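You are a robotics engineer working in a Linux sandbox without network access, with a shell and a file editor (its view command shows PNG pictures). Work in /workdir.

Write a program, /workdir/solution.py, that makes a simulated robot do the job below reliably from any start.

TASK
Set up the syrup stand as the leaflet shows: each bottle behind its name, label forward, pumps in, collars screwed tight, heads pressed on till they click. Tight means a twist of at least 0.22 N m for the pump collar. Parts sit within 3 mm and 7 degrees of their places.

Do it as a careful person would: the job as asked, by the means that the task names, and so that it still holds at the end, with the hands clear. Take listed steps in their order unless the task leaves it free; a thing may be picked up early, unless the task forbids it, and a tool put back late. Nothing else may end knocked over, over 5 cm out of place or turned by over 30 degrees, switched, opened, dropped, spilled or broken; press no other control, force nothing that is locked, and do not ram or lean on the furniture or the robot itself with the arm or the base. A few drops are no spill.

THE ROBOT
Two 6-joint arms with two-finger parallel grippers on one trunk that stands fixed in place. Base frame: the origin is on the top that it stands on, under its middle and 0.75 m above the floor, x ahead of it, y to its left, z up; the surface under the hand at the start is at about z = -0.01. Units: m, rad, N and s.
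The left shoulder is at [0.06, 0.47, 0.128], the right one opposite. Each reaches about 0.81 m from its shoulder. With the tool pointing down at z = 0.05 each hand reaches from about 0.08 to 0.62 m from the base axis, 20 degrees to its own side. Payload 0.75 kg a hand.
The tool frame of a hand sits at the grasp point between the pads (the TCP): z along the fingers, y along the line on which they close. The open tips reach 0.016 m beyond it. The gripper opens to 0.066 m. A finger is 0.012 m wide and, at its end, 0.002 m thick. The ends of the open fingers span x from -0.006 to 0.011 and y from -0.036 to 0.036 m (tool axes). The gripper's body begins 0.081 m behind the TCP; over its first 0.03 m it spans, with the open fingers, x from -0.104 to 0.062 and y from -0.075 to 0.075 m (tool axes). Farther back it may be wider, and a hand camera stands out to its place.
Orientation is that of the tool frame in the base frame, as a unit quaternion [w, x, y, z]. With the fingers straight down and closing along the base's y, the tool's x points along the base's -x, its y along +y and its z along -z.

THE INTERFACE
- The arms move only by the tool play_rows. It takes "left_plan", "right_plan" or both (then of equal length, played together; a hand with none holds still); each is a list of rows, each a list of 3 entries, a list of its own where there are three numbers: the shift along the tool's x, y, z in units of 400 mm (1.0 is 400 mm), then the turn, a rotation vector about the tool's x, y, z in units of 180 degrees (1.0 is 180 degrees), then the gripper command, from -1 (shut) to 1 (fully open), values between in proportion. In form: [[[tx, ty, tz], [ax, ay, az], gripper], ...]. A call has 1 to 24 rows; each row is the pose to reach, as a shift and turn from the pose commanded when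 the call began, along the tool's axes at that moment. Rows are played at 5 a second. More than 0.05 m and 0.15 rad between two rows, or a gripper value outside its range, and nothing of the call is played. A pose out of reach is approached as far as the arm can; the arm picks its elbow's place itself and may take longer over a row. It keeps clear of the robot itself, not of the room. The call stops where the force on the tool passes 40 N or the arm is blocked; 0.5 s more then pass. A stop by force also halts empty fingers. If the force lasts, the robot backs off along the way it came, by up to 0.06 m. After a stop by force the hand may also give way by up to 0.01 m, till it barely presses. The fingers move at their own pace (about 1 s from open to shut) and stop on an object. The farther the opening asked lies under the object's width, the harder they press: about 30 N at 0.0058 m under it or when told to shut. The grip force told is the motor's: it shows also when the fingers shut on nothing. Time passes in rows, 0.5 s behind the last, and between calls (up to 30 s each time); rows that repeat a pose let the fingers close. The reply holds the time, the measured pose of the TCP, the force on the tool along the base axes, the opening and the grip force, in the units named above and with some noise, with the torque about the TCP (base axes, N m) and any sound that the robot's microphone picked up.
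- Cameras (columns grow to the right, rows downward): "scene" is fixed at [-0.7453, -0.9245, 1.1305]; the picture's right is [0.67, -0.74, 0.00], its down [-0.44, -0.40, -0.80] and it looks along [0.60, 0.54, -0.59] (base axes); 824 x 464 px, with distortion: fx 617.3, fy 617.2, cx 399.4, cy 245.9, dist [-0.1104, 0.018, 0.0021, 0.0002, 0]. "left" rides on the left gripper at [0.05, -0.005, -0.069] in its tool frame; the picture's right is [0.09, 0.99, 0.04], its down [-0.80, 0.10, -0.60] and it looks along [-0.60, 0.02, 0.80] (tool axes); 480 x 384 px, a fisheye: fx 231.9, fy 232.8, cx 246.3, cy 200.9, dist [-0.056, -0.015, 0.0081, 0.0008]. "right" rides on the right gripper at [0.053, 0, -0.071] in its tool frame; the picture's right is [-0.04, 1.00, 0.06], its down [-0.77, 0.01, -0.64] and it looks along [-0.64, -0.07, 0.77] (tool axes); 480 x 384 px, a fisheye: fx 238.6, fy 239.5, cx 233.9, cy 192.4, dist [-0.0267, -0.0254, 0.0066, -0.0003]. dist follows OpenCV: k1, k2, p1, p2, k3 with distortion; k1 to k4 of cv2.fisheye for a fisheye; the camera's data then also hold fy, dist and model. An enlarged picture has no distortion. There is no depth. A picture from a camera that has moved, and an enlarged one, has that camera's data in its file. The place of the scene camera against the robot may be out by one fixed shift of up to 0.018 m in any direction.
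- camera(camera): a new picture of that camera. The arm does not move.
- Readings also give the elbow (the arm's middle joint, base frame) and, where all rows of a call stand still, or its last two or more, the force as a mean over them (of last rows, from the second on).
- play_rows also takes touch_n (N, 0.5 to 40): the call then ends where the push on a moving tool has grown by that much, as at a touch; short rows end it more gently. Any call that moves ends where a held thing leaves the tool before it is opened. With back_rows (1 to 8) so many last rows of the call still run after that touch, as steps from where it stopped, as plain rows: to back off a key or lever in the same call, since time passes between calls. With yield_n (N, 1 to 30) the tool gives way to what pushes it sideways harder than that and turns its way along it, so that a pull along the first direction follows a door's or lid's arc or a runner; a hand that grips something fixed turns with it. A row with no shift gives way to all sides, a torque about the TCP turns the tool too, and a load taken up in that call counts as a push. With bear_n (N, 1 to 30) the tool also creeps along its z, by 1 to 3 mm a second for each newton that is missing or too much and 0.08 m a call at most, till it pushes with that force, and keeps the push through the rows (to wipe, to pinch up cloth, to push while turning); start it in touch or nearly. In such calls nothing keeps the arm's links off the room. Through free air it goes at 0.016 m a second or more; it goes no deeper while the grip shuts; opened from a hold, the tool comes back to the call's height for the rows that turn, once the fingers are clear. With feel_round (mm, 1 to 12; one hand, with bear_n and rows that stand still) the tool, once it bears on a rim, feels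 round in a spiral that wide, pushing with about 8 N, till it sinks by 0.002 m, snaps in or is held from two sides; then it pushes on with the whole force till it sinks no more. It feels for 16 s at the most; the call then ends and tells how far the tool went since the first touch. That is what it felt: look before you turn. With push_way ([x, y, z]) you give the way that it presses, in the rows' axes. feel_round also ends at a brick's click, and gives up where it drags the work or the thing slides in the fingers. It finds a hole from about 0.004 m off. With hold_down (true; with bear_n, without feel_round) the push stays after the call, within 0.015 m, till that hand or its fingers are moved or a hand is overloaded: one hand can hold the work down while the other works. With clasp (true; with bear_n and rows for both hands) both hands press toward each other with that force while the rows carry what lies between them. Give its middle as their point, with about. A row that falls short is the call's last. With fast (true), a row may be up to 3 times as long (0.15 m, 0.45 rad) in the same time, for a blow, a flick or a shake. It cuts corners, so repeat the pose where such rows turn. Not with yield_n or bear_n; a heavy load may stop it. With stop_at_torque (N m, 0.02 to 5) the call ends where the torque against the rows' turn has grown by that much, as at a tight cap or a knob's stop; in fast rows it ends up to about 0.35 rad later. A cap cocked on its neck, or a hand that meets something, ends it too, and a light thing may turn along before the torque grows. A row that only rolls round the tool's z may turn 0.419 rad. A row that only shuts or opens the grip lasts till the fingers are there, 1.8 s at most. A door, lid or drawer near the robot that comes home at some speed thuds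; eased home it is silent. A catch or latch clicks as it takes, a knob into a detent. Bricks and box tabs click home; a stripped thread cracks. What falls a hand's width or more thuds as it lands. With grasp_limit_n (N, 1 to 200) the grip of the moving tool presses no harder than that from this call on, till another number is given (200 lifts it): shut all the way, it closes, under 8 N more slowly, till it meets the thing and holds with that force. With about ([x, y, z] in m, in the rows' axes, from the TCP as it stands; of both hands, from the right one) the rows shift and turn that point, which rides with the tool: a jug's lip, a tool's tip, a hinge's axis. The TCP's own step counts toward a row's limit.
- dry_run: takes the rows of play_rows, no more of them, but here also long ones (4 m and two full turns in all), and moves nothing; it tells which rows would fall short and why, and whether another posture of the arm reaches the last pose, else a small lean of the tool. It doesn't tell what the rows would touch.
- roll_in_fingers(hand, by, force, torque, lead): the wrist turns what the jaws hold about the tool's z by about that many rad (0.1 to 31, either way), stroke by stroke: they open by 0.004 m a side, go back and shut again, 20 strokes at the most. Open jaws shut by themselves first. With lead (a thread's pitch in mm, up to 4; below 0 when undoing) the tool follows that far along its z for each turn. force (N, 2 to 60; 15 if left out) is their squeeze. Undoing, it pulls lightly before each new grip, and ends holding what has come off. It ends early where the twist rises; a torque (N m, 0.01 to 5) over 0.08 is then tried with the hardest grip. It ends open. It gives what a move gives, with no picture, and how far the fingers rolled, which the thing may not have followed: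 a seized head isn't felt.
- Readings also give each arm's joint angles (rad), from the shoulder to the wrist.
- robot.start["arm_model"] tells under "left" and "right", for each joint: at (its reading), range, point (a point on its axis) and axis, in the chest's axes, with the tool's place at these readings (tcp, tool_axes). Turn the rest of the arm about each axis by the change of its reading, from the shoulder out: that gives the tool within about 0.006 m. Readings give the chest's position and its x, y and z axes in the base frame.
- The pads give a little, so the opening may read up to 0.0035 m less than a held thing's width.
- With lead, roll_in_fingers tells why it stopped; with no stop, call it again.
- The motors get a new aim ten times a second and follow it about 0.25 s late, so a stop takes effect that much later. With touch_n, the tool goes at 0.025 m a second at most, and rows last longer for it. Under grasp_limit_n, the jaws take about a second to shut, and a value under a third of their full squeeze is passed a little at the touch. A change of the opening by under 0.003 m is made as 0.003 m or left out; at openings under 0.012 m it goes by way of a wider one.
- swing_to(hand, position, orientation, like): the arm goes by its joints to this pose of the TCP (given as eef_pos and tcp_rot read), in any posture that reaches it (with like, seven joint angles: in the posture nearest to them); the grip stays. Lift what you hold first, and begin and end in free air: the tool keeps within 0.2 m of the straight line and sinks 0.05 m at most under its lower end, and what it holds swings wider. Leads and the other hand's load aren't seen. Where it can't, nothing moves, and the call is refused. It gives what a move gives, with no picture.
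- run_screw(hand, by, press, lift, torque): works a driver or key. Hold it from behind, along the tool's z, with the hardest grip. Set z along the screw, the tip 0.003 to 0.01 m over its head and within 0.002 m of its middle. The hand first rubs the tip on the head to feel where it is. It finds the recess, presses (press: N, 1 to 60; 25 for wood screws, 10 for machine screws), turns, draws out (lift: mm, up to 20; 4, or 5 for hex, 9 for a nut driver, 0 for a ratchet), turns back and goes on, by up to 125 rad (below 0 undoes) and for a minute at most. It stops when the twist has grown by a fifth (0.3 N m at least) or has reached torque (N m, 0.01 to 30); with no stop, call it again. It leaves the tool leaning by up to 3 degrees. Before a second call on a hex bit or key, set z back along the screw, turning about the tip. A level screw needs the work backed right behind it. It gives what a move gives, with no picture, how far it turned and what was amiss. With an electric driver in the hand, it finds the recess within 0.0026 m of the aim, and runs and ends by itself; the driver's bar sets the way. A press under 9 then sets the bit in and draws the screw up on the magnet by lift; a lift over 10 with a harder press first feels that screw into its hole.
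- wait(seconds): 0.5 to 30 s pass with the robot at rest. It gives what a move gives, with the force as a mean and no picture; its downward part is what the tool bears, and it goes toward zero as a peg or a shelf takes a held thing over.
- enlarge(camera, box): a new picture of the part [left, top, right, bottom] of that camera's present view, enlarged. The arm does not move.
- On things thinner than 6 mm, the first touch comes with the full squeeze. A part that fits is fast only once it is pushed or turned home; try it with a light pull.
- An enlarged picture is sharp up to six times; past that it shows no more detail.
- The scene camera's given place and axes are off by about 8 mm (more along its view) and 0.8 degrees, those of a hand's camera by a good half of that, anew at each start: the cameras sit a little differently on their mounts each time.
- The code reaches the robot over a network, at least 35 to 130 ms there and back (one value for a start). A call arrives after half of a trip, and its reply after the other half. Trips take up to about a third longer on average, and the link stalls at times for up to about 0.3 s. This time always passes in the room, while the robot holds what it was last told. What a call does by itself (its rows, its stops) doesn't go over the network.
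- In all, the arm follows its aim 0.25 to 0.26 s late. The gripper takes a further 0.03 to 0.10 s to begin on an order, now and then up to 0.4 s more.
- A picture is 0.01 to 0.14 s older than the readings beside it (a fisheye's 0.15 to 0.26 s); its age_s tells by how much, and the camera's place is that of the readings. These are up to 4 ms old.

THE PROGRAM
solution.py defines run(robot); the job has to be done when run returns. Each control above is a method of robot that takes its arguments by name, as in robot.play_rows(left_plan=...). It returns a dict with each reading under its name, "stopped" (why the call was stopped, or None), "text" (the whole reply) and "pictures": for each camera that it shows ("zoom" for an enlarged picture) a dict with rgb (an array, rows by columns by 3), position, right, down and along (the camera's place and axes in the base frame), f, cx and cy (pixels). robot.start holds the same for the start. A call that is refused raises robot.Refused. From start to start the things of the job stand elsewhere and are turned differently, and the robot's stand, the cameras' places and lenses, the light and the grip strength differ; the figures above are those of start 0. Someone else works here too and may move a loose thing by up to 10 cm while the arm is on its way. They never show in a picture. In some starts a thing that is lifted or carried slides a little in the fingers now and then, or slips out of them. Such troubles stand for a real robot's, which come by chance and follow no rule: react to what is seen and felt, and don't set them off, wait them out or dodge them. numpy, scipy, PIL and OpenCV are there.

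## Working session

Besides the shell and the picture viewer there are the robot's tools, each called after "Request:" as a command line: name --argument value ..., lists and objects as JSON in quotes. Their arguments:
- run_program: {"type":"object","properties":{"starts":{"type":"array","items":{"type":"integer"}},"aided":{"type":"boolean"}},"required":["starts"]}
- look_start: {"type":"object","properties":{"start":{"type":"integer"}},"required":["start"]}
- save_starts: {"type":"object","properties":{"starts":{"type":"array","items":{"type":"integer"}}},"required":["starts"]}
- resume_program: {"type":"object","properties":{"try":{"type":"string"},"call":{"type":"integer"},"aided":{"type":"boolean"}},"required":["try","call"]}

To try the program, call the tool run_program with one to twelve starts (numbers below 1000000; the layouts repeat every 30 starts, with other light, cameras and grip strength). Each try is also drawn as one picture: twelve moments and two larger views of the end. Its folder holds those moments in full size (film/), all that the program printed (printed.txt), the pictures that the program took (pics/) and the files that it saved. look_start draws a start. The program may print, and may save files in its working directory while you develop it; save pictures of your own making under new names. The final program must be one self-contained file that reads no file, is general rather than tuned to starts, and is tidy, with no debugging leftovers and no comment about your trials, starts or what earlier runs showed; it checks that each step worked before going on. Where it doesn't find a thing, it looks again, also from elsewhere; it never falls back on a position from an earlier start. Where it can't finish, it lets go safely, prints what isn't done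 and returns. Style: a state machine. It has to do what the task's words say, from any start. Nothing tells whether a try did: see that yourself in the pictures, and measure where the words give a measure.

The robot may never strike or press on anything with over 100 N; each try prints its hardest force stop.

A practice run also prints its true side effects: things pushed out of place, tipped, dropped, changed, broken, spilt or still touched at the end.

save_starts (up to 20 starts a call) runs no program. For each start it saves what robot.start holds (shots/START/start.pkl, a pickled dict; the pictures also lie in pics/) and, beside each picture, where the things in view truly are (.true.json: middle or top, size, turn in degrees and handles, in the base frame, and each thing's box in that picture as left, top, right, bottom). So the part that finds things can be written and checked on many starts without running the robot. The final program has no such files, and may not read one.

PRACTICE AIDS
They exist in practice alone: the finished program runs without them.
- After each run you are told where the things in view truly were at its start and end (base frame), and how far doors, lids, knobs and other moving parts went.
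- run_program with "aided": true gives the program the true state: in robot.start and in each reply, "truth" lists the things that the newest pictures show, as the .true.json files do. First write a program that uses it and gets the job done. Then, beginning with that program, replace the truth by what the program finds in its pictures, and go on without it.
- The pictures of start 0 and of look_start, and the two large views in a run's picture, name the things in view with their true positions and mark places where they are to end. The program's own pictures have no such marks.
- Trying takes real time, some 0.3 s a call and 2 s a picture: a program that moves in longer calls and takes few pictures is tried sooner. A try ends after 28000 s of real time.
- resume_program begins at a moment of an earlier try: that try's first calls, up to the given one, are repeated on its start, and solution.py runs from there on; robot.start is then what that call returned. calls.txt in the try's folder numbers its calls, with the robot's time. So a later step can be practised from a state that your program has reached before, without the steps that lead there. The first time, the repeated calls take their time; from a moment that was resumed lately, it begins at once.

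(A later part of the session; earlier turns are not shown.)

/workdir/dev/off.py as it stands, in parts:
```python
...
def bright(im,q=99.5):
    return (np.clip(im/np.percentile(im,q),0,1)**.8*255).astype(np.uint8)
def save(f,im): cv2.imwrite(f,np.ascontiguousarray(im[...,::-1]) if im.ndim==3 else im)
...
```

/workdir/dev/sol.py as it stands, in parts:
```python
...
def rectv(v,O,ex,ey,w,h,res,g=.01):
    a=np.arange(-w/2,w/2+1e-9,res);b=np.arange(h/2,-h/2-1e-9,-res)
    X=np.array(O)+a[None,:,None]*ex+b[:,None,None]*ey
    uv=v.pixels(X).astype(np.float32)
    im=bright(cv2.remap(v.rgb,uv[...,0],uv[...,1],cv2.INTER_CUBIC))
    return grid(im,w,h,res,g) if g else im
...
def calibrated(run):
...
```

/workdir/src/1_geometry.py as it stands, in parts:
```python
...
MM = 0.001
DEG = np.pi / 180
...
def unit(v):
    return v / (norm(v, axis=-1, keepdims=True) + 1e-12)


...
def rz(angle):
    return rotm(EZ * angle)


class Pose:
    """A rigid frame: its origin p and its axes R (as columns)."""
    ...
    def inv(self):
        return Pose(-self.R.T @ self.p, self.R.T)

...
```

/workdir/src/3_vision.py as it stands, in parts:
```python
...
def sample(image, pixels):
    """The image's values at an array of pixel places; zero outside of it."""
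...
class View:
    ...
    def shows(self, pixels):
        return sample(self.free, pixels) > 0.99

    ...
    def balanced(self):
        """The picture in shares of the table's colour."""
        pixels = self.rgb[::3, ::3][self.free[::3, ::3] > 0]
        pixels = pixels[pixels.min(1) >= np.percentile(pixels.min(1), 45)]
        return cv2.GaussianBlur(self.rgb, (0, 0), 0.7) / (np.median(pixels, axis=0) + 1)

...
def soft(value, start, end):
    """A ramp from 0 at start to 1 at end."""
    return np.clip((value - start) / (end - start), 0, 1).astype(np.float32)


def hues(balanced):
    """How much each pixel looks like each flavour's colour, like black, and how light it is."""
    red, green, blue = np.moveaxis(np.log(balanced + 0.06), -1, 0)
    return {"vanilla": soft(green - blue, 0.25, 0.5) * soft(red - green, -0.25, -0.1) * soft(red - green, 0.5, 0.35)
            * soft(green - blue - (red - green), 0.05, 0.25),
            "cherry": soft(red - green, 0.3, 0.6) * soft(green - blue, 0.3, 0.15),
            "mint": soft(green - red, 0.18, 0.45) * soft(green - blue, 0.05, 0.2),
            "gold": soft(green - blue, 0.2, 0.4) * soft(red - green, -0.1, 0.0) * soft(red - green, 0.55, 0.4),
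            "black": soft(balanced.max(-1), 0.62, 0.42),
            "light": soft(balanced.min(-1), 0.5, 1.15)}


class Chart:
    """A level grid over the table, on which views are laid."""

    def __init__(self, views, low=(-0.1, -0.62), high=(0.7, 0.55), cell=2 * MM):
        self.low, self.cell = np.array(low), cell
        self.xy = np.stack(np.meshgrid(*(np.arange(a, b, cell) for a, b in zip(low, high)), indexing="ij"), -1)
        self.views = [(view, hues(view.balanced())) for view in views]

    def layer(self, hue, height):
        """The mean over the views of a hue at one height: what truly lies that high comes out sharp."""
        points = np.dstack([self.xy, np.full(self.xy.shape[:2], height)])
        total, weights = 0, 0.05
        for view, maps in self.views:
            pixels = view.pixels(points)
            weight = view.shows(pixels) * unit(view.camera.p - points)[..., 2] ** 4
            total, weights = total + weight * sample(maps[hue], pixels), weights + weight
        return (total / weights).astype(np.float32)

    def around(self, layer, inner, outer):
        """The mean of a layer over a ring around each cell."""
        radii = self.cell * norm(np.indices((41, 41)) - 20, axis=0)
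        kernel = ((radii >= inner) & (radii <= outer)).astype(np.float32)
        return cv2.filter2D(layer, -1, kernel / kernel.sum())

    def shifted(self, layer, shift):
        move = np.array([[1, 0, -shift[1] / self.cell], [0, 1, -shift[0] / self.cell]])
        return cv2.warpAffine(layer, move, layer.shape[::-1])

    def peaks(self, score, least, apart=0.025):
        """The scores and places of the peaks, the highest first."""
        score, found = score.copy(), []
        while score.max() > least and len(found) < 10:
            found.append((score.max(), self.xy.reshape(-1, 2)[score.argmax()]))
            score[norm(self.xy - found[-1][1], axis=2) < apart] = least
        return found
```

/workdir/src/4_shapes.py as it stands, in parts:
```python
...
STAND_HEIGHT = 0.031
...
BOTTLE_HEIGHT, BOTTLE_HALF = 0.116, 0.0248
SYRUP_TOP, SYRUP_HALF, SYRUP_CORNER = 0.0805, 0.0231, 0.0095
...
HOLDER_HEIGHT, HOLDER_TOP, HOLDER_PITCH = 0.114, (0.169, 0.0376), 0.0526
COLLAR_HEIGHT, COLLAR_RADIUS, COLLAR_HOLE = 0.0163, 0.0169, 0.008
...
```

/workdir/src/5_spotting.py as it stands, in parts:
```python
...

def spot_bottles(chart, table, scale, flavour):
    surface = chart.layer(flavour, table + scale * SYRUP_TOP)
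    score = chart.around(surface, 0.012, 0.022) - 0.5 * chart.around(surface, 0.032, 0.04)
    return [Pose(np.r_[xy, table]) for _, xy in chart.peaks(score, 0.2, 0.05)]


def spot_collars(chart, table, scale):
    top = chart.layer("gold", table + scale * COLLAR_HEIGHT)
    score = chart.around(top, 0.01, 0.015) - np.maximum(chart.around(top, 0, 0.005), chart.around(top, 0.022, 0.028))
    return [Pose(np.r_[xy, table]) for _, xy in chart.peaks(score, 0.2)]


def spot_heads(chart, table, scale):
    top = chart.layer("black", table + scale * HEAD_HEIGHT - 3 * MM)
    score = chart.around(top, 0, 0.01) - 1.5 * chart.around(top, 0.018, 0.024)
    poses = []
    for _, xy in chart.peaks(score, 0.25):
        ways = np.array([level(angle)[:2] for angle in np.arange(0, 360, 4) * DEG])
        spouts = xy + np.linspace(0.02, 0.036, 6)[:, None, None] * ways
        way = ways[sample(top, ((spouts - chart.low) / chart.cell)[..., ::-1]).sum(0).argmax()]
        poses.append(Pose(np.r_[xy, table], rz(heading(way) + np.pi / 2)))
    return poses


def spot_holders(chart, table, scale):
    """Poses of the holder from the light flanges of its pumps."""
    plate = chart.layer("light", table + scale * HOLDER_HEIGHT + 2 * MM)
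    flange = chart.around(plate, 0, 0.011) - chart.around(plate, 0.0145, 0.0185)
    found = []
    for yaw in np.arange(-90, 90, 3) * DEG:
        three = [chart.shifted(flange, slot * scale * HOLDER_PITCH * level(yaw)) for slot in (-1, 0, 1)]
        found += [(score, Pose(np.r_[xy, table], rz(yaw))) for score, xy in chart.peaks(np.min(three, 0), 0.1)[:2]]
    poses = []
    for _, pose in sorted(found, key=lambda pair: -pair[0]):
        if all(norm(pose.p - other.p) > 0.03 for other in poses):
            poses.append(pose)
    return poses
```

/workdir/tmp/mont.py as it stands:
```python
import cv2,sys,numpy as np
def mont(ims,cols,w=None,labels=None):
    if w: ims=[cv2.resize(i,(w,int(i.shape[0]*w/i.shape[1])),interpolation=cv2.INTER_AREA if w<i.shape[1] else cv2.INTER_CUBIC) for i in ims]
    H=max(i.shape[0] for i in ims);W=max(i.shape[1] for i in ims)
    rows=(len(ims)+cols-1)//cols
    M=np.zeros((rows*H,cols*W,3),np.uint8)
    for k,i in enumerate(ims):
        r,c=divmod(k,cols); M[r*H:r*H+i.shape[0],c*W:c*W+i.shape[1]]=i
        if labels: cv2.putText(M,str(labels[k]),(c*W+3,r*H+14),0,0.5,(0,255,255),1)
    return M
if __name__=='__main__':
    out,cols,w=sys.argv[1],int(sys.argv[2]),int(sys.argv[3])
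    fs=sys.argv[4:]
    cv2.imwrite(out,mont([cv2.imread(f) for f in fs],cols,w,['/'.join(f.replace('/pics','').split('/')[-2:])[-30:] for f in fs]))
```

```bash
cd /workdir; for r in runs/012_*; do echo $r; cat $r/out.txt; done; cat tmp/m13.py; cat dev/off.py | head -50
```

```text
runs/012_start1
[64] [7.3 2.2 0.9 1.8 1.  2.2 2.7 2.9 1.8 1.9 2.  1.4 1.2 4.8 2.8 6.6 2.9 1.4 3.4 2.7 1.9 2.2 1.9 4.  2.8 2.5] 1.0110442686744692 9.935670322
[110] 10.750020142
runs/012_start12
[61] [4.1 3.  1.9 1.7 1.8 3.9 2.2 1.  3.8 3.9 3.7 3.  3.5 5.9 4.2 5.1 1.2 3.1 3.6 2.7 5.4 3.1 3.2 5.5 3.3 7. ] 0.9759365807131791 9.900819866
[107] 10.69365933
runs/012_start25
[64] [6.4 5.1 1.7 2.1 2.  2.3 2.3 1.7 2.9 1.2 1.1 2.  1.2 4.8 2.4 9.8 2.5 3.1 3.7 1.8 3.  3.4 2.7 1.4 2.9 2.5] 1.0441106412600734 10.29541799
[110] 11.130667508
runs/012_start7
[63] [5.4 4.1 2.4 1.9 2.  2.7 1.9 1.4 3.8 2.9 1.  5.3 2.1 9.2 1.8 1.7 2.5 3.2 3.1 1.3 2.9 2.  2.1 3.4 1.9 3.4] 1.0037851941850637 9.925053668
[109] 10.783424527
import sys,re,time; sys.path.insert(0,'dev')
import sol
from sol import *
pk=Chart.peaks
def p2(self,*a):
    r=pk(self,*a);self.last=r;return r
Chart.peaks=p2
for run in('runs/011_start4','runs/011_start28'):
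    L,P,link,A,c=calibrated(run);k=c['scale'];tb=c['stand'][0][2]-k*STAND_HEIGHT;t0=time.time()
    T=list({(t['name'],tuple(t['centre'])):t for l in L for t in l[2].get('truth') or []}.values())
    def show(w,ps):
        o=[]
        for i,p in enumerate(ps):
            q=p([0,-.0145 if w=='head' else 0,0]);t=min(T,key=lambda t:norm((q-t['centre'])[:2])+(0 if w in t['name'] else .001));o.append(f"{ch.last[i][0] if w!='holder' else 0:.2f} {t['name'][:13]} {norm((q-t['centre'])[:2])*1e3:.0f}"+(f" {wrap(p.yaw-t['yaw']*DEG)/DEG:.0f}d" if w in('head','holder') else ''))
        print(w,o)
    ch=Chart([p['view'] for p in P if p['n'] in c['survey']])
    for f in FLAVOURS: show(f,spot_bottles(ch,tb,k,f))
    show('collar',spot_collars(ch,tb,k));show('head',spot_heads(ch,tb,k));show('holder',spot_holders(ch,tb,k));print(time.time()-t0)
import sys,json,pickle,glob,cv2,numpy as np,re
sys.path[:0]=['/workdir/dev','/workdir/tmp']
from kin import *
from mont import mont
np.set_printoptions(suppress=True,linewidth=220,precision=3)
def loadpic(f):
    p=json.load(open(f[:-4]+'.json'))
    for k in ('position','right','down','along','dist'):
        if k in p: p[k]=np.array(p[k],float)
    p['rgb']=cv2.imread(f)[:,:,::-1].copy(); p['file']=f
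    return p
def loadrun(d):
    L=pickle.load(open(glob.glob(d+'/**/log.pkl',recursive=True)[0],'rb'))
    fs=sorted([f for f in glob.glob(d+'/pics/*.png') if not f.split('/')[-1].startswith('000')],key=lambda f:int(f.split('/')[-1].split('_')[0]))
    out=[];last=L[0][2];i=0
    for n,(name,kw,r) in enumerate(L):
        if 'time_s' in r: last=r
        if name in('camera','enlarge'):
            p=loadpic(fs[i]);i+=1; p['cam']=kw['camera'];p['read']=last;p['n']=n;p['truth']=r.get('truth');p['zoom']=name=='enlarge';out.append(p)
    return L,out
def camR(p):
    u,_,vt=np.linalg.svd(np.array([p['right'],p['down'],p['along']]).T);return u@vt
def proj(p,X,C=None,R=None):
    C=p['position'] if C is None else C; R=camR(p) if R is None else R
    d=(np.asarray(X,float)-C)@R
    x,y,z=d[...,0],d[...,1],d[...,2]
    m=p.get('model')
    if m=='fisheye':
        r=np.hypot(x,y)+1e-12;t=np.arctan2(r,z);k=p['dist'];t2=t*t
        s=t*(1+t2*(k[0]+t2*(k[1]+t2*(k[2]+t2*k[3]))))/r;x,y=x*s,y*s
    else:
        x,y=x/z,y/z
        if m=='radial':
            k=p['dist'];r=x*x+y*y;s=1+r*(k[0]+r*(k[1]+r*k[4]))
            x,y=x*s+2*k[2]*x*y+k[3]*(r+2*x*x),y*s+k[2]*(r+2*y*y)+2*k[3]*x*y
    return np.stack([p['cx']+p['f']*x,p['cy']+p.get('fy',p['f'])*y],-1)
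def rect(p,O,ex,ey,w,h,res,C=None,R=None):
    a=np.arange(-w/2,w/2+1e-9,res);b=np.arange(h/2,-h/2-1e-9,-res)
    X=np.array(O)+a[None,:,None]*ex+b[:,None,None]*ey
    uv=proj(p,X,C,R).astype(np.float32)
    return cv2.remap(p['rgb'],uv[...,0],uv[...,1],cv2.INTER_CUBIC)
def bright(im,q=99.5):
    return (np.clip(im/np.percentile(im,q),0,1)**.8*255).astype(np.uint8)
def save(f,im): cv2.imwrite(f,np.ascontiguousarray(im[...,::-1]) if im.ndim==3 else im)
def grid(im,w,h,res,step=.01):
    im=im.copy()
    for k in range(-int(w/2/step),int(w/2/step)+1):
        x=int(round((k*step+w/2)/res)); im[::4,min(x,im.shape[1]-1)]=(0,255,255); cv2.putText(im,str(int(round(k*step*1000))),(x+1,10),0,.35,(255,255,0))
    for k in range(-int(h/2/step),int(h/2/step)+1):
        y=int(round((h/2-k*step)/res)); im[min(y,im.shape[0]-1),::4]=(0,255,255); cv2.putText(im,str(int(round(k*step*1000))),(0,y-1),0,.35,(255,255,0))
```

```bash
cd /workdir && sed -i "s#for run in('runs/011_start4','runs/011_start28'):#for run in sys.argv[1:]:#" tmp/m13.py && python3 tmp/m13.py runs/012_*; cat > tmp/m14.py <<'EOF'
import sys; sys.path.insert(0,'dev')
from sol import *
run=sys.argv[1]
L,P,link,A,c=calibrated(run)
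ims=[p['rgb'] for p in P if p['n'] in c['survey']]
ims=[cv2.resize(i,None,fx=.62,fy=.62,interpolation=cv2.INTER_AREA) for i in ims]
while len(ims)%6: ims.append(ims[0]*0)
save('tmp/a.png',np.vstack([np.hstack(ims[i:i+6]) for i in range(0,len(ims),6)]))
EOF
python3 tmp/m14.py runs/012_start12
```

```text
vanilla ['0.73 vanilla syrup 4', '0.25 syrup pump 273', '0.23 vanilla syrup 70']
cherry ['0.59 cherry syrup  1', '0.30 copper ground 29', '0.21 syrup stand 42']
mint ['0.71 mint syrup bo 5']
collar ['0.25 pump collar 2', '0.23 pump collar 1', '0.21 pump collar 1']
head ['0.78 timer knob 20 70d', '0.74 pump head 1 2d', '0.71 pump head 2 0d', '0.60 pump head 2 2d', '0.49 pump collar 13 169d', '0.47 pump collar 13 103d', '0.43 pump collar 14 55d', '0.35 syrup stand l 76 -99d', '0.31 syrup stand l 341 89d', '0.30 syrup stand l 338 -87d']
holder ['0.00 timer knob 73 -18d', '0.00 blue tin 175 88d', '0.00 blue tin 195 88d', '0.00 copper ground 33 88d', '0.00 timer knob 34 18d', '0.00 syrup pump 207 -107d', '0.00 rubber bellow 30 74d', '0.00 timer knob 13 114d', '0.00 rubber bellow 33 77d', '0.00 timer knob 70 126d', '0.00 bean hopper 150 -166d', '0.00 timer knob 56 51d', '0.00 timer knob 58 90d', '0.00 timer knob 49 21d', '0.00 wooden hopper 57 61d', '0.00 syrup stand l 101 170d', '0.00 syrup stand l 75 125d', '0.00 bean hopper 41 74d', '0.00 syrup stand l 110 128d', '0.00 syrup stand l 6 41d']
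5.077978849411011
vanilla ['0.65 vanilla syrup 4', '0.27 syrup stand 67']
cherry ['0.57 cherry syrup  7', '0.21 syrup stand 35']
mint ['0.66 mint syrup bo 6']
collar []
head ['0.82 pump head 4 -2d', '0.80 pump head 6 -1d', '0.69 timer knob 19 108d', '0.67 pump head 5 -2d', '0.40 pump collar 18 136d', '0.40 pump collar 17 140d', '0.37 syrup stand l 74 -85d', '0.37 pump collar 17 94d', '0.27 syrup stand l 287 87d', '0.26 syrup pump 83 120d']
holder ['0.00 bean hopper 171 91d', '0.00 pump head 175 -145d', '0.00 syrup pump 158 -168d', '0.00 pump holder 6 0d', '0.00 coffee grinde 98 128d', '0.00 syrup pump 105 -129d', '0.00 syrup pump 104 -45d', '0.00 syrup pump 49 -141d', '0.00 syrup pump 4 -153d', '0.00 syrup stand l 139 -179d', '0.00 pump head 216 56d', '0.00 syrup stand l 137 151d', '0.00 pump head 132 -151d', '0.00 syrup stand l 92 28d', '0.00 syrup stand l 187 154d', '0.00 syrup stand l 60 169d', '0.00 bean hopper 200 94d', '0.00 syrup pump 57 -177d', '0.00 bean hopper 130 82d', '0.00 syrup stand 129 27d', '0.00 syrup stand l 53 22d', '0.00 syrup stand l 90 163d', '0.00 syrup pump 195 174d', '0.00 pump head 95 77d']
5.320197582244873
vanilla ['0.75 vanilla syrup 5', '0.22 pump collar 57', '0.21 syrup stand 59']
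cherry ['0.58 cherry syrup  2', '0.23 syrup stand 41']
mint ['0.73 mint syrup bo 4']
collar ['0.34 pump collar 2', '0.28 pump collar 2', '0.26 pump collar 2']
head ['0.81 pump head 2 1d', '0.77 pump head 3 -4d', '0.74 timer knob 21 119d', '0.74 pump head 1 -2d', '0.50 pump collar 13 118d', '0.50 pump collar 13 142d', '0.47 pump collar 15 153d', '0.34 pump head 76 152d', '0.34 syrup stand l 80 -92d', '0.32 vanilla syrup 78 -138d']
holder ['0.00 pump holder 3 0d', '0.00 syrup stand l 140 4d', '0.00 timer knob 76 35d', '0.00 copper ground 64 146d', '0.00 syrup stand l 14 178d', '0.00 pump collar 257 96d', '0.00 rubber bellow 33 66d', '0.00 syrup pump 153 -89d', '0.00 syrup stand l 154 10d', '0.00 pump collar 154 60d', '0.00 finger guard 22 112d', '0.00 timer knob 47 140d', '0.00 timer knob 10 104d', '0.00 syrup stand l 108 169d', '0.00 timer knob 52 44d', '0.00 wooden hopper 31 107d', '0.00 finger guard 53 139d']
4.333696365356445
vanilla ['0.71 vanilla syrup 8', '0.29 mint syrup bo 85']
cherry ['0.72 cherry syrup  5']
mint ['0.76 mint syrup bo 4']
collar ['0.23 pump collar 4', '0.23 vanilla syrup 5', '0.21 bean hopper 5']
head ['0.78 pump head 2 -2d', '0.77 pump head 7 0d', '0.72 timer knob 24 136d', '0.48 pump collar 17 -114d', '0.47 timer knob 87 144d', '0.46 pump collar 18 140d', '0.44 pump collar 17 73d', '0.40 pump head 7 -7d', '0.36 syrup stand l 72 -98d', '0.34 blue tin 133 -132d']
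holder ['0.00 syrup stand l 165 176d', '0.00 syrup stand l 105 170d', '0.00 timer knob 5 168d', '0.00 timer knob 49 -135d', '0.00 blue tin 180 45d', '0.00 syrup stand l 135 176d', '0.00 finger guard 17 34d', '0.00 rubber bellow 13 64d', '0.00 syrup stand l 146 179d', '0.00 syrup pump 148 87d', '0.00 finger guard 50 139d', '0.00 syrup stand l 77 35d', '0.00 pump holder 181 -98d', '0.00 syrup stand l 47 29d', '0.00 syrup stand l 92 71d', '0.00 syrup stand l 64 47d', '0.00 finger guard 36 139d', '0.00 syrup stand l 150 155d', '0.00 syrup stand l 32 23d', '0.00 timer knob 65 -168d']
5.369387149810791
```

View /workdir/tmp/a.png

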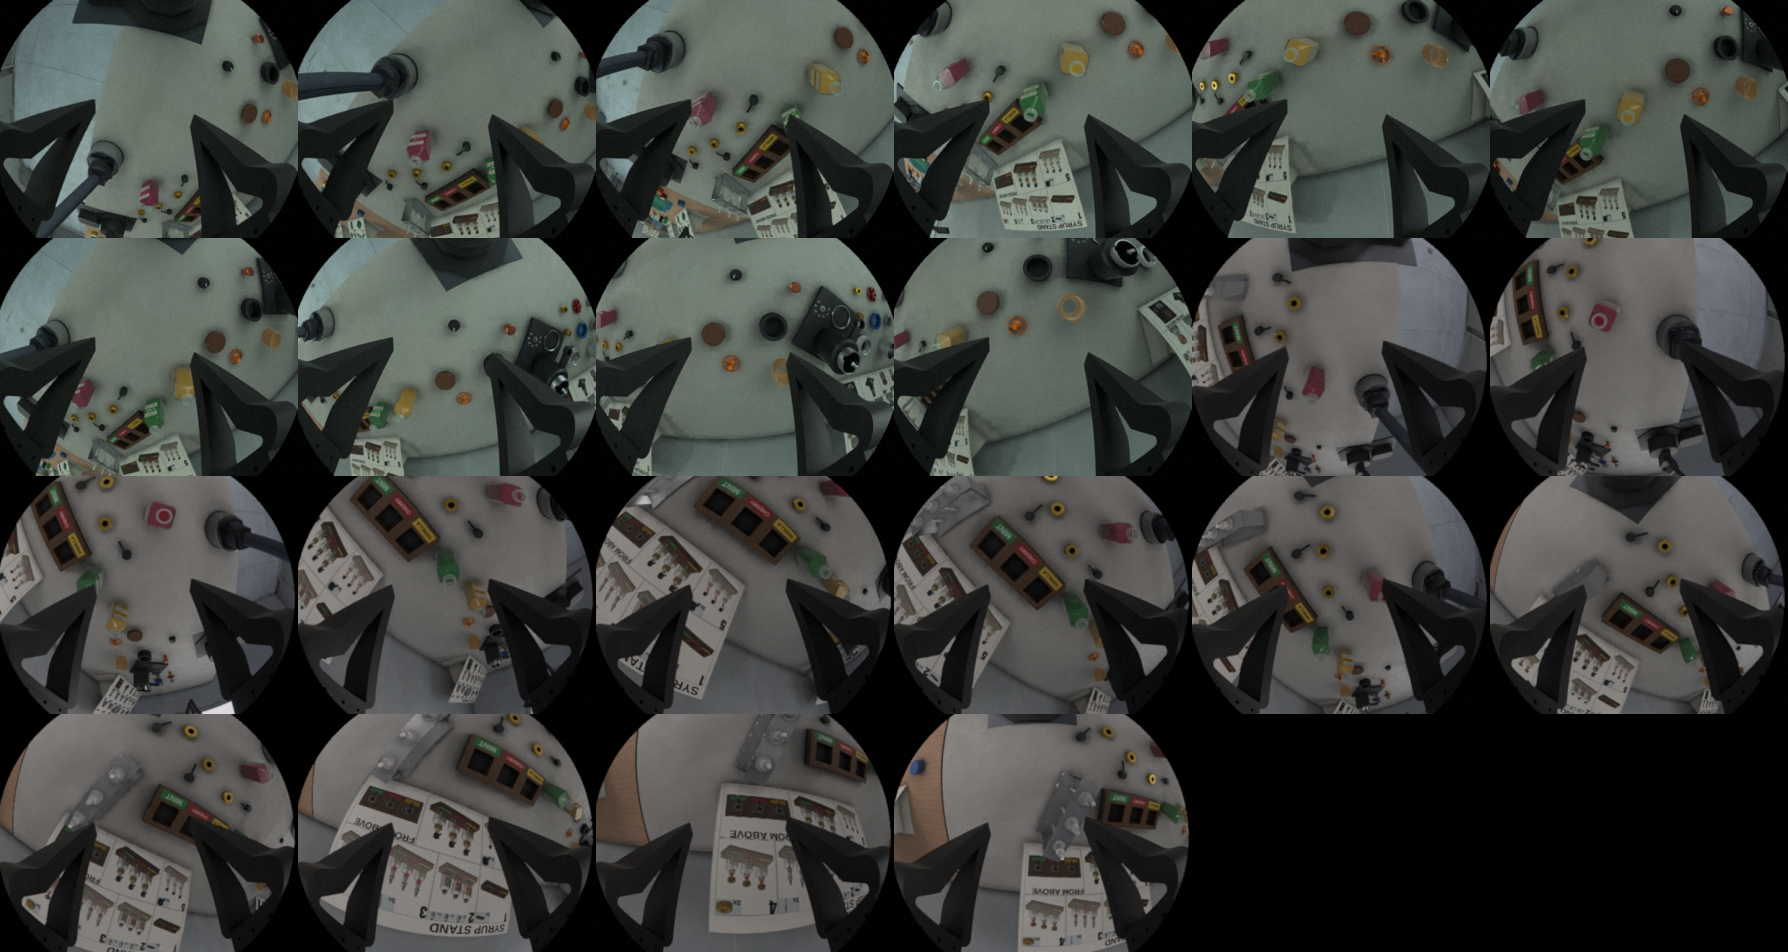

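```bash
cd /workdir && cat > tmp/m15.py <<'EOF'
import sys; sys.path.insert(0,'dev')
from sol import *
rows=[]
for run in sys.argv[1:]:
    L,P,link,A,c=calibrated(run);k=c['scale'];tb=c['stand'][0][2]-k*STAND_HEIGHT
    ch=Chart([p['view'] for p in P if p['n'] in c['survey']])
    for v,m in ch.views:
        b=v.balanced()
        for i,n in enumerate('rgb'): m[n]=np.ascontiguousarray(b[...,i])
    o=[]
    for h in (COLLAR_HEIGHT,HOLDER_HEIGHT+.002):
        im=np.dstack([ch.layer(n,tb+k*h) for n in 'rgb'])
        o.append((np.clip(im/1.4,0,1)*255).astype(np.uint8)[::-1,::-1])
    o.append((np.dstack([ch.layer('gold',tb+k*COLLAR_HEIGHT),ch.layer('black',tb+k*COLLAR_HEIGHT),0*im[...,0]])*255).astype(np.uint8)[::-1,::-1])
    rows.append(np.hstack(o))
save('tmp/a.png',np.vstack(rows))
EOF
python3 tmp/m15.py runs/012_start12 runs/012_start7 runs/012_start1
```

```text
(no output)
```

View /workdir/tmp/a.png

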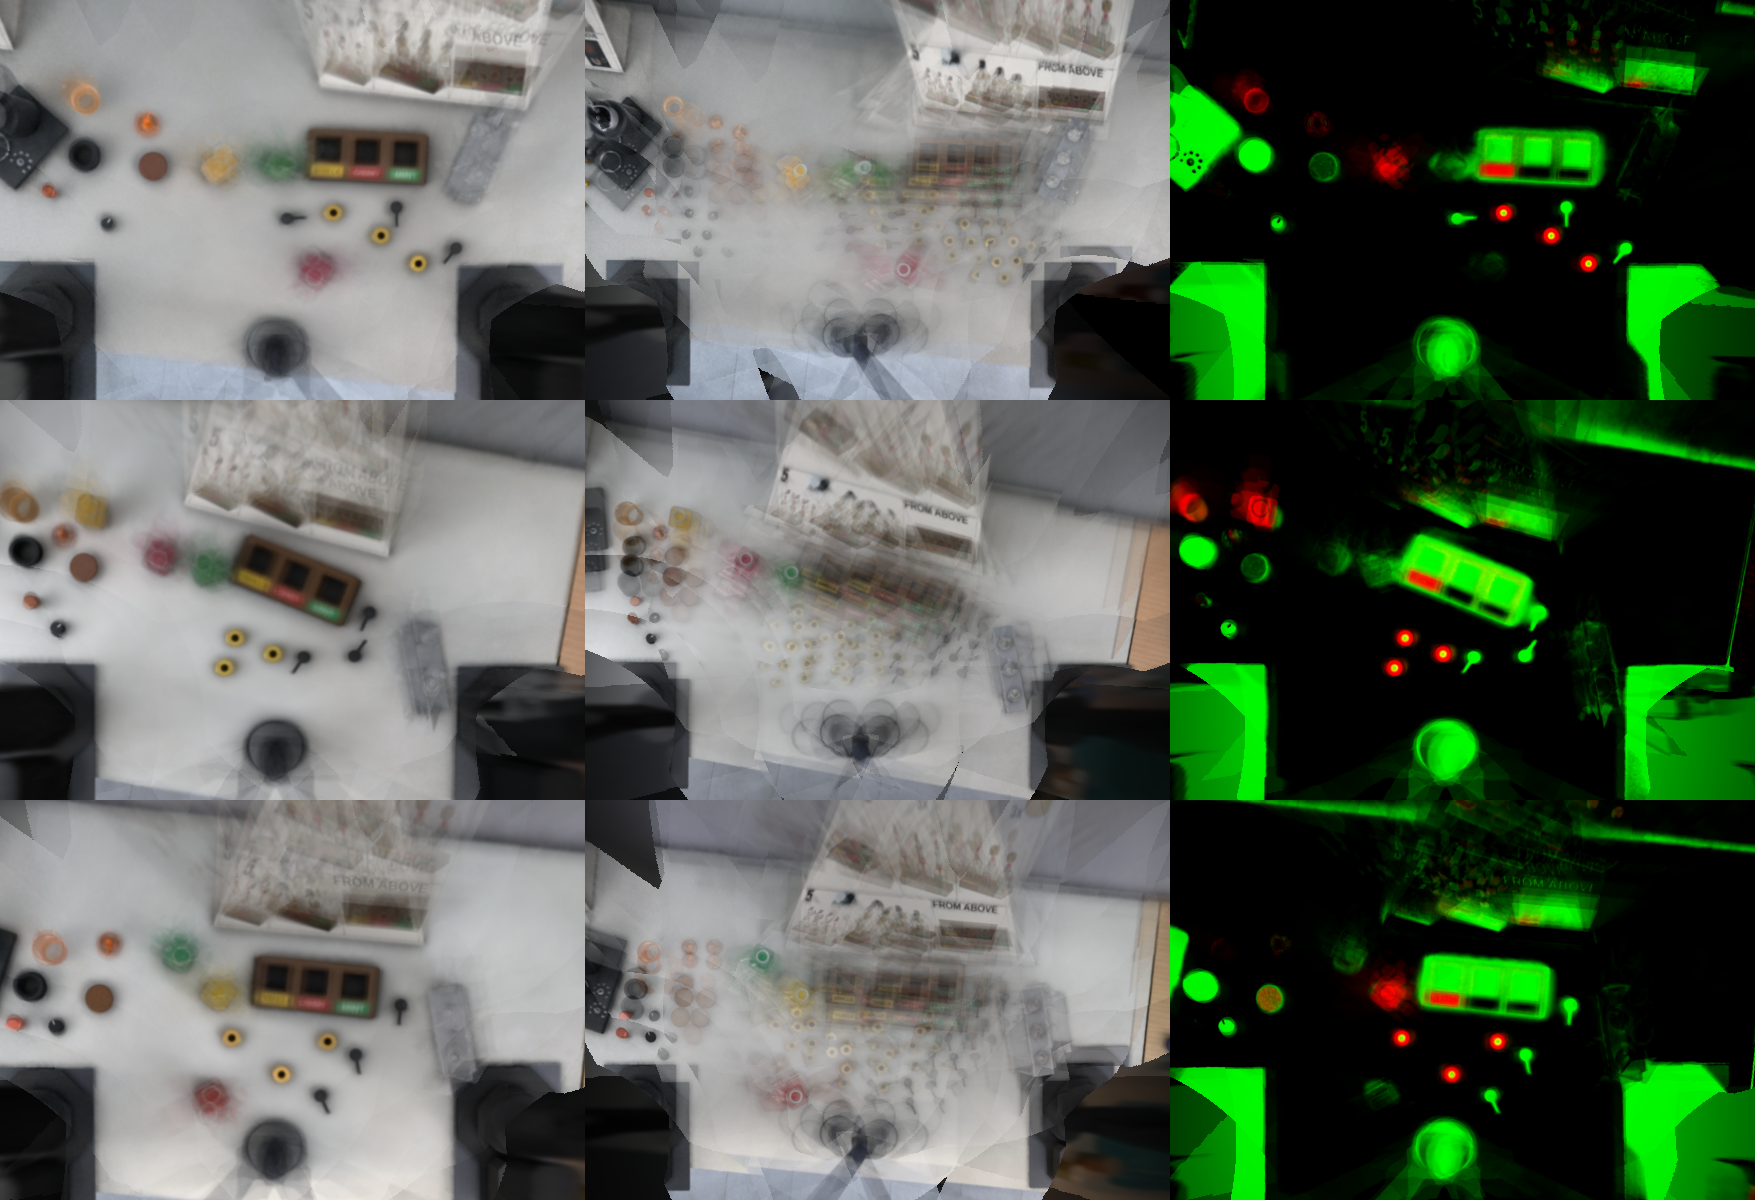

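```bash
cd /workdir && cat tmp/m11.py; cat > tmp/m16.py <<'EOF'
import sys; sys.path.insert(0,'dev')
from sol import *
ims=[]
for run in ['runs/011_start4','runs/011_start28']:
    L,P,link,A,c=calibrated(run)
    ims+=[bright(p['rgb']) for p in P if p['zoom'] and 'bottle' in p['note']]
print(len(ims))
ims=[cv2.resize(i,(240,240),interpolation=cv2.INTER_AREA) for i in ims][:21]
while len(ims)%7: ims.append(ims[0]*0)
save('tmp/a.png',np.vstack([np.hstack(ims[i:i+7]) for i in range(0,len(ims),7)]))
EOF
python3 tmp/m16.py
```

```text
import sys,re; sys.path.insert(0,'dev')
import sol
from sol import *
D=[]
for run in('runs/011_start4','runs/011_start28'):
    L,P,link,A,c=calibrated(run);k=c['scale']
    for p in P:
        m=re.match(r'pic (.*) (\[.*\]) (\S+)',p['note'])
        if not m: continue
        name,cen,yaw=m[1],np.array(eval(m[2])),float(m[3])*DEG;v=p['view']
        if 'bottle' in name: ol=(lambda f:lambda e:sol.bottle_outline(f)(e))(name.split()[0]);g=Pose(cen-[0,0,.0585],rz(yaw))
        elif 'collar' in name: ol=collar_outline;g=Pose(cen-[0,0,.008])
        elif 'head' in name: ol=head_outline;g=Pose(cen-[0,0,.0105],rz(yaw))@Pose([0,.0145,0])
        else: ol=seated_pump_outline;g=Pose(cen+[0,0,.0575-.104])
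        g=g.raised(.002)
        s=search(ol,k,[v],g,.01);f=Fit(ol,k,[v],s,[.01,.01,.004,.01,.01,.1],reach=2*MM)
        D.append((name+m[2],ol,k,v,f));__name__=="__main__" and print(name[:12],p['n'],round(f.match,2),f.support,g.to(f.pose)*U6)
if __name__=='__main__': save('tmp/a.png',mont([draw(v,placed_edges(ol,f.pose,k,v))*(v.free[...,None]*.5+.5) for n,ol,k,v,f in D[:25]],7,280))
15
```

View /workdir/tmp/a.png

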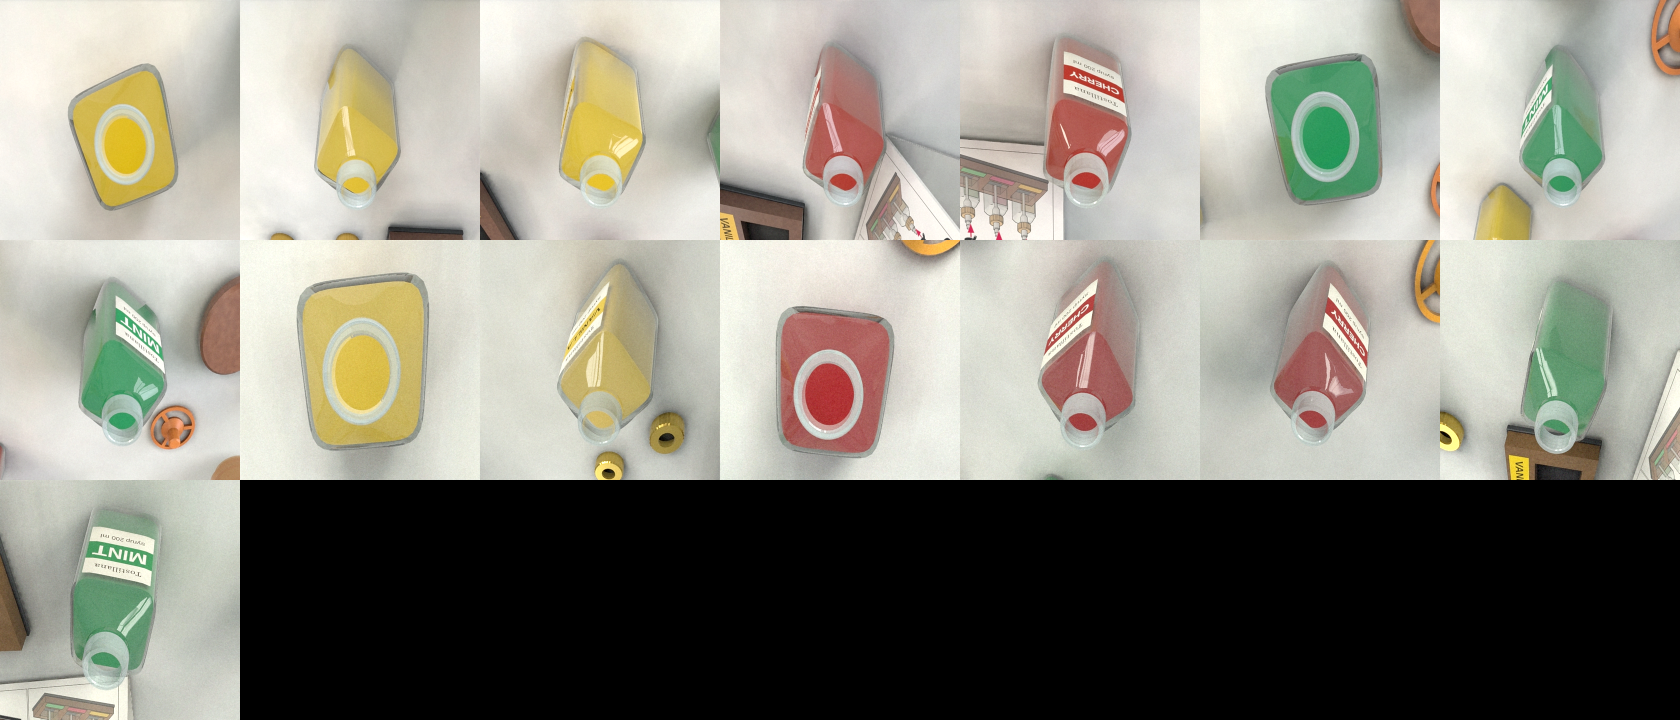

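```bash
cd /workdir && cat > tmp/m17.py <<'EOF'
import sys; sys.path.insert(0,'dev');sys.path.insert(0,'tmp')
from m11 import *
ims=[]
for n,ol,k,v,f in D:
    if 'bottle' in n:
        P=f.pose;e=P.inv()(v.camera.p)
        if -e[1]>.06: ims.append(rectv(v,P(k*np.array([0,-BOTTLE_HALF,.05])),P.R[:,0]*k,P.R[:,2]*k,.06,.11,.0002))
save('tmp/a.png',np.hstack(ims[:6]))
EOF
python3 tmp/m17.py
```

```text
(no output)
```

View /workdir/tmp/a.png

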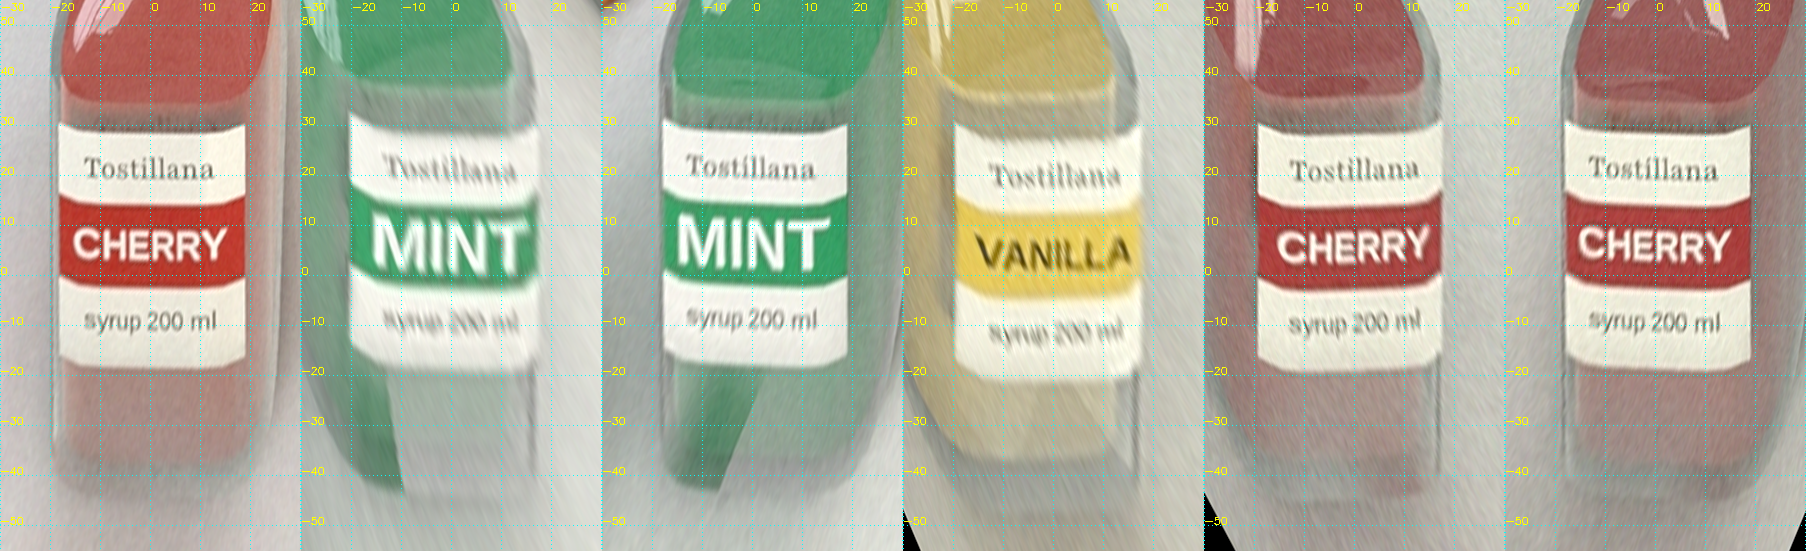

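```bash
cd /workdir && python3 - <<'EOF'
p='src/3_vision.py';s=open(p).read()
a=s.index('def hues(balanced):');b=s.index('    def around(self')
s=s[:a]+'''def hues(balanced):
    """How much each pixel looks like each flavour's colour, like gold, like black and like smoked plastic."""
    red, green, blue = np.moveaxis(np.log(balanced + 0.06), -1, 0)
    lightness = balanced.max(-1)
    table = cv2.medianBlur((100 * np.clip(lightness, 0.85, 2.5)).astype(np.uint8), 91) / 100
    return {"vanilla": soft(green - blue, 0.2, 0.45) * soft(red - green, -0.25, -0.1) * soft(red - green, 0.5, 0.35)
            * soft(green - blue - (red - green), 0.05, 0.25),
            "cherry": soft(red - green, 0.25, 0.55) * soft(green - blue, 0.3, 0.15),
            "mint": soft(green - red, 0.18, 0.42) * soft(green - blue, 0.05, 0.2),
            "gold": soft(green - blue, 0.15, 0.4) * soft(green - blue - (red - green), 0, 0.15),
            "black": soft(lightness, 0.62, 0.38) * soft(red - blue, 0.5, 0.3),
            "smoke": soft(lightness / table, 0.96, 0.88) * soft(lightness / table, 0.42, 0.55)
            * soft(abs(red - green) + abs(blue - green - 0.05), 0.16, 0.08)}


class Chart:
    """A level grid over the table, on which views are laid."""

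    def __init__(self, views, low=(-0.1, -0.62), high=(0.72, 0.55), cell=2 * MM):
        self.low, self.cell = np.array(low), cell
        self.xy = np.stack(np.meshgrid(*(np.arange(a, b, cell) for a, b in zip(low, high)), indexing="ij"), -1)
        self.views, self.layers = [(view, view.balanced()) for view in views], {}

    def layer(self, hue, height):
        """A hue in the mean of the views at one height: what truly lies that high comes out sharp."""
        if height not in self.layers:
            points = np.dstack([self.xy, np.full(self.xy.shape[:2], height)])
            total = weights = 0.002
            for view, colours in self.views:
                pixels = view.pixels(points)
                weight = (view.shows(pixels) * unit(view.camera.p - points)[..., 2] ** 4)[..., None]
                total, weights = total + weight * sample(colours, pixels), weights + weight
            self.layers[height] = dict(hues(total / weights), light=(total / weights).max(-1).astype(np.float32))
        return self.layers[height][hue]

'''+s[b:]
a=s.index('    def shifted(self');b=s.index('    def peaks(self')
s=s[:a]+'''    def along(self, layer, yaw, ahead, aside):
        """The mean of a layer over a rectangle, given by two ranges, that is turned about each cell."""
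        reach = int(np.hypot(abs(np.array(ahead)).max(), abs(np.array(aside)).max()) / self.cell) + 1
        x, y = np.tensordot(rz(-yaw)[:2, :2], self.cell * (np.indices((2 * reach + 1,) * 2) - reach), 1)
        kernel = ((x >= ahead[0]) & (x <= ahead[1]) & (y >= aside[0]) & (y <= aside[1])).astype(np.float32)
        return cv2.filter2D(layer, -1, kernel / kernel.sum())

'''+s[b:]
open(p,'w').write(s)
p='src/5_spotting.py';s=open(p).read()
a=s.index('def spot_bottles')
s=s[:a]+'''def spot_bottles(chart, table, scale, flavour):
    surface = chart.layer(flavour, table + scale * SYRUP_TOP)
    score = chart.around(surface, 0.012, 0.022) - 0.5 * chart.around(surface, 0.032, 0.04)
    return [Pose(np.r_[xy, table]) for _, xy in chart.peaks(score, 0.25, 0.05)]


def spot_collars(chart, table, scale):
    gold, light = (chart.layer(hue, table + scale * COLLAR_HEIGHT) for hue in ("gold", "light"))
    hole = soft(chart.around(light, 0, 0.005) / chart.around(light, 0.01, 0.015), 0.95, 0.7)
    score = hole * chart.around(gold, 0.01, 0.015) - chart.around(gold, 0.024, 0.03)
    return [Pose(np.r_[xy, table]) for _, xy in chart.peaks(score, 0.3)]


def turned_peaks(chart, table, yaws, scores, least, apart):
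    """Poses at the peaks of scores that are given for each of some headings."""
    best = np.argmax(scores, axis=0)
    return [Pose(np.r_[xy, table], rz(yaws[best[tuple(np.rint((xy - chart.low) / chart.cell).astype(int))]]))
            for _, xy in chart.peaks(np.max(scores, axis=0), least, apart)]


def spot_heads(chart, table, scale):
    black = chart.layer("black", table + scale * COLLAR_HEIGHT)
    dark = soft(chart.layer("light", table + scale * COLLAR_HEIGHT), 1.0, 0.3)
    body = chart.around(black, 0, 0.009) - chart.around(black, 0.017, 0.022)
    yaws, scores = np.arange(0, 360, 6) * DEG, []
    for yaw in yaws:
        left, spout, right = (chart.along(dark, yaw, (x - 0.0025, x + 0.0025), (-0.035, -0.021)) for x in (-0.01, 0, 0.01))
        scores.append(body * (0.3 + 0.7 * soft(spout - np.maximum(left, right), 0, 0.3)))
    return turned_peaks(chart, table, yaws, scores, 0.2, 0.025)


def spot_holders(chart, table, scale):
    smoke = chart.layer("smoke", table + scale * HOLDER_HEIGHT)
    length, width = scale * np.divide(HOLDER_TOP, 2)
    yaws, scores = np.arange(-90, 90, 4) * DEG, []
    for yaw in yaws:
        inner, outer = (chart.along(smoke, yaw, (-length - rim, length + rim), (-width - rim, width + rim))
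                        for rim in (0, 0.04))
        scores.append(inner - outer)
    return turned_peaks(chart, table, yaws, scores, 0.15, 0.07)


'''
open(p,'w').write(s)
EOF
sed -i "s/ch.last\[i\]\[0\] if w!='holder' else 0/ch.last[i][0]/; s/print(w,o)/print(w,o[:5 if w in ('head','collar') else 3])/" tmp/m13.py; python3 tmp/m13.py runs/012_*
```

```text
vanilla ['0.99 vanilla syrup 3', '0.72 syrup pump 273']
cherry ['0.73 cherry syrup  1']
mint ['0.88 mint syrup bo 5']
collar ['1.00 pump collar 1', '1.00 pump collar 1', '0.99 pump collar 1']
head ['0.94 pump head 1 -6d', '0.93 pump head 3 -4d', '0.74 pump head 2 0d', '0.56 pump head 73 -78d', '0.54 timer knob 2 -126d']
holder ['0.53 syrup pump 274 -16d', '0.50 syrup pump 251 -16d', '0.49 syrup pump 355 172d']
4.796302080154419
vanilla ['0.81 vanilla syrup 2', '0.67 pump head 314', '0.47 syrup stand 66']
cherry ['0.63 cherry syrup  7', '0.27 syrup stand 35']
mint ['0.81 mint syrup bo 6']
collar ['1.00 pump collar 5', '1.00 pump collar 6', '1.00 pump collar 5']
head ['0.94 pump head 6 -1d', '0.93 pump head 9 -4d', '0.92 pump head 2 -4d', '0.50 pump head 80 -73d', '0.48 copper ground 63 149d']
holder ['0.55 pump collar 182 78d', '0.51 syrup pump 244 142d', '0.45 cherry syrup  143 39d']
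4.820234298706055
vanilla ['0.98 vanilla syrup 5']
cherry ['0.59 cherry syrup  2']
mint ['0.83 mint syrup bo 4']
collar ['1.00 pump collar 1', '1.00 pump collar 1', '1.00 pump collar 1']
head ['0.95 pump head 1 -4d', '0.95 pump head 1 -5d', '0.94 pump head 2 -10d', '0.60 pump head 59 -94d', '0.54 copper ground 268 -70d']
holder ['0.60 syrup pump 273 103d', '0.50 mint syrup bo 171 -160d', '0.48 pump collar 86 -147d']
4.856344223022461
vanilla ['0.90 vanilla syrup 8', '0.49 mint syrup bo 80', '0.26 syrup stand 38']
cherry ['0.90 cherry syrup  5']
mint ['0.97 mint syrup bo 4']
collar ['1.00 pump collar 4', '1.00 pump collar 5', '1.00 pump collar 4']
head ['0.91 pump head 2 -2d', '0.90 pump head 7 0d', '0.61 timer knob 20 156d', '0.59 pump head 5 -5d', '0.56 timer knob 101 -66d']
holder ['0.46 pump head 127 -150d', '0.43 pump head 131 38d', '0.42 pump head 26 61d']
4.944701671600342
```

```bash
cd /workdir && cat > tmp/m15.py <<'EOF'
import sys; sys.path.insert(0,'dev')
from sol import *
import sol
H=sol.hues
sol.hues=lambda b:dict(H(b),rgb=b)
rows=[]
for run in sys.argv[1:]:
    L,P,link,A,c=calibrated(run);k=c['scale'];tb=c['stand'][0][2]-k*STAND_HEIGHT
    ch=Chart([p['view'] for p in P if p['n'] in c['survey'] and p['cam']=='right'],(-.05,-.6),(.6,-.1),.0015)
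    o=[]
    for h in (.004,HOLDER_HEIGHT,HOLDER_HEIGHT+.015):
        im=ch.layer('rgb',tb+k*h)
        o.append((np.clip((im-.5)/.8,0,1)*255).astype(np.uint8)[::-1,::-1])
    o.append((np.dstack([ch.layer('smoke',tb+k*HOLDER_HEIGHT)]*3)*255).astype(np.uint8)[::-1,::-1])
    rows.append(np.vstack([np.hstack(o[:2]),np.hstack(o[2:])]))
save('tmp/a.png',np.hstack(rows))
EOF
python3 tmp/m15.py runs/012_start12 runs/012_start7 runs/012_start1
```

```text
(no output)
```

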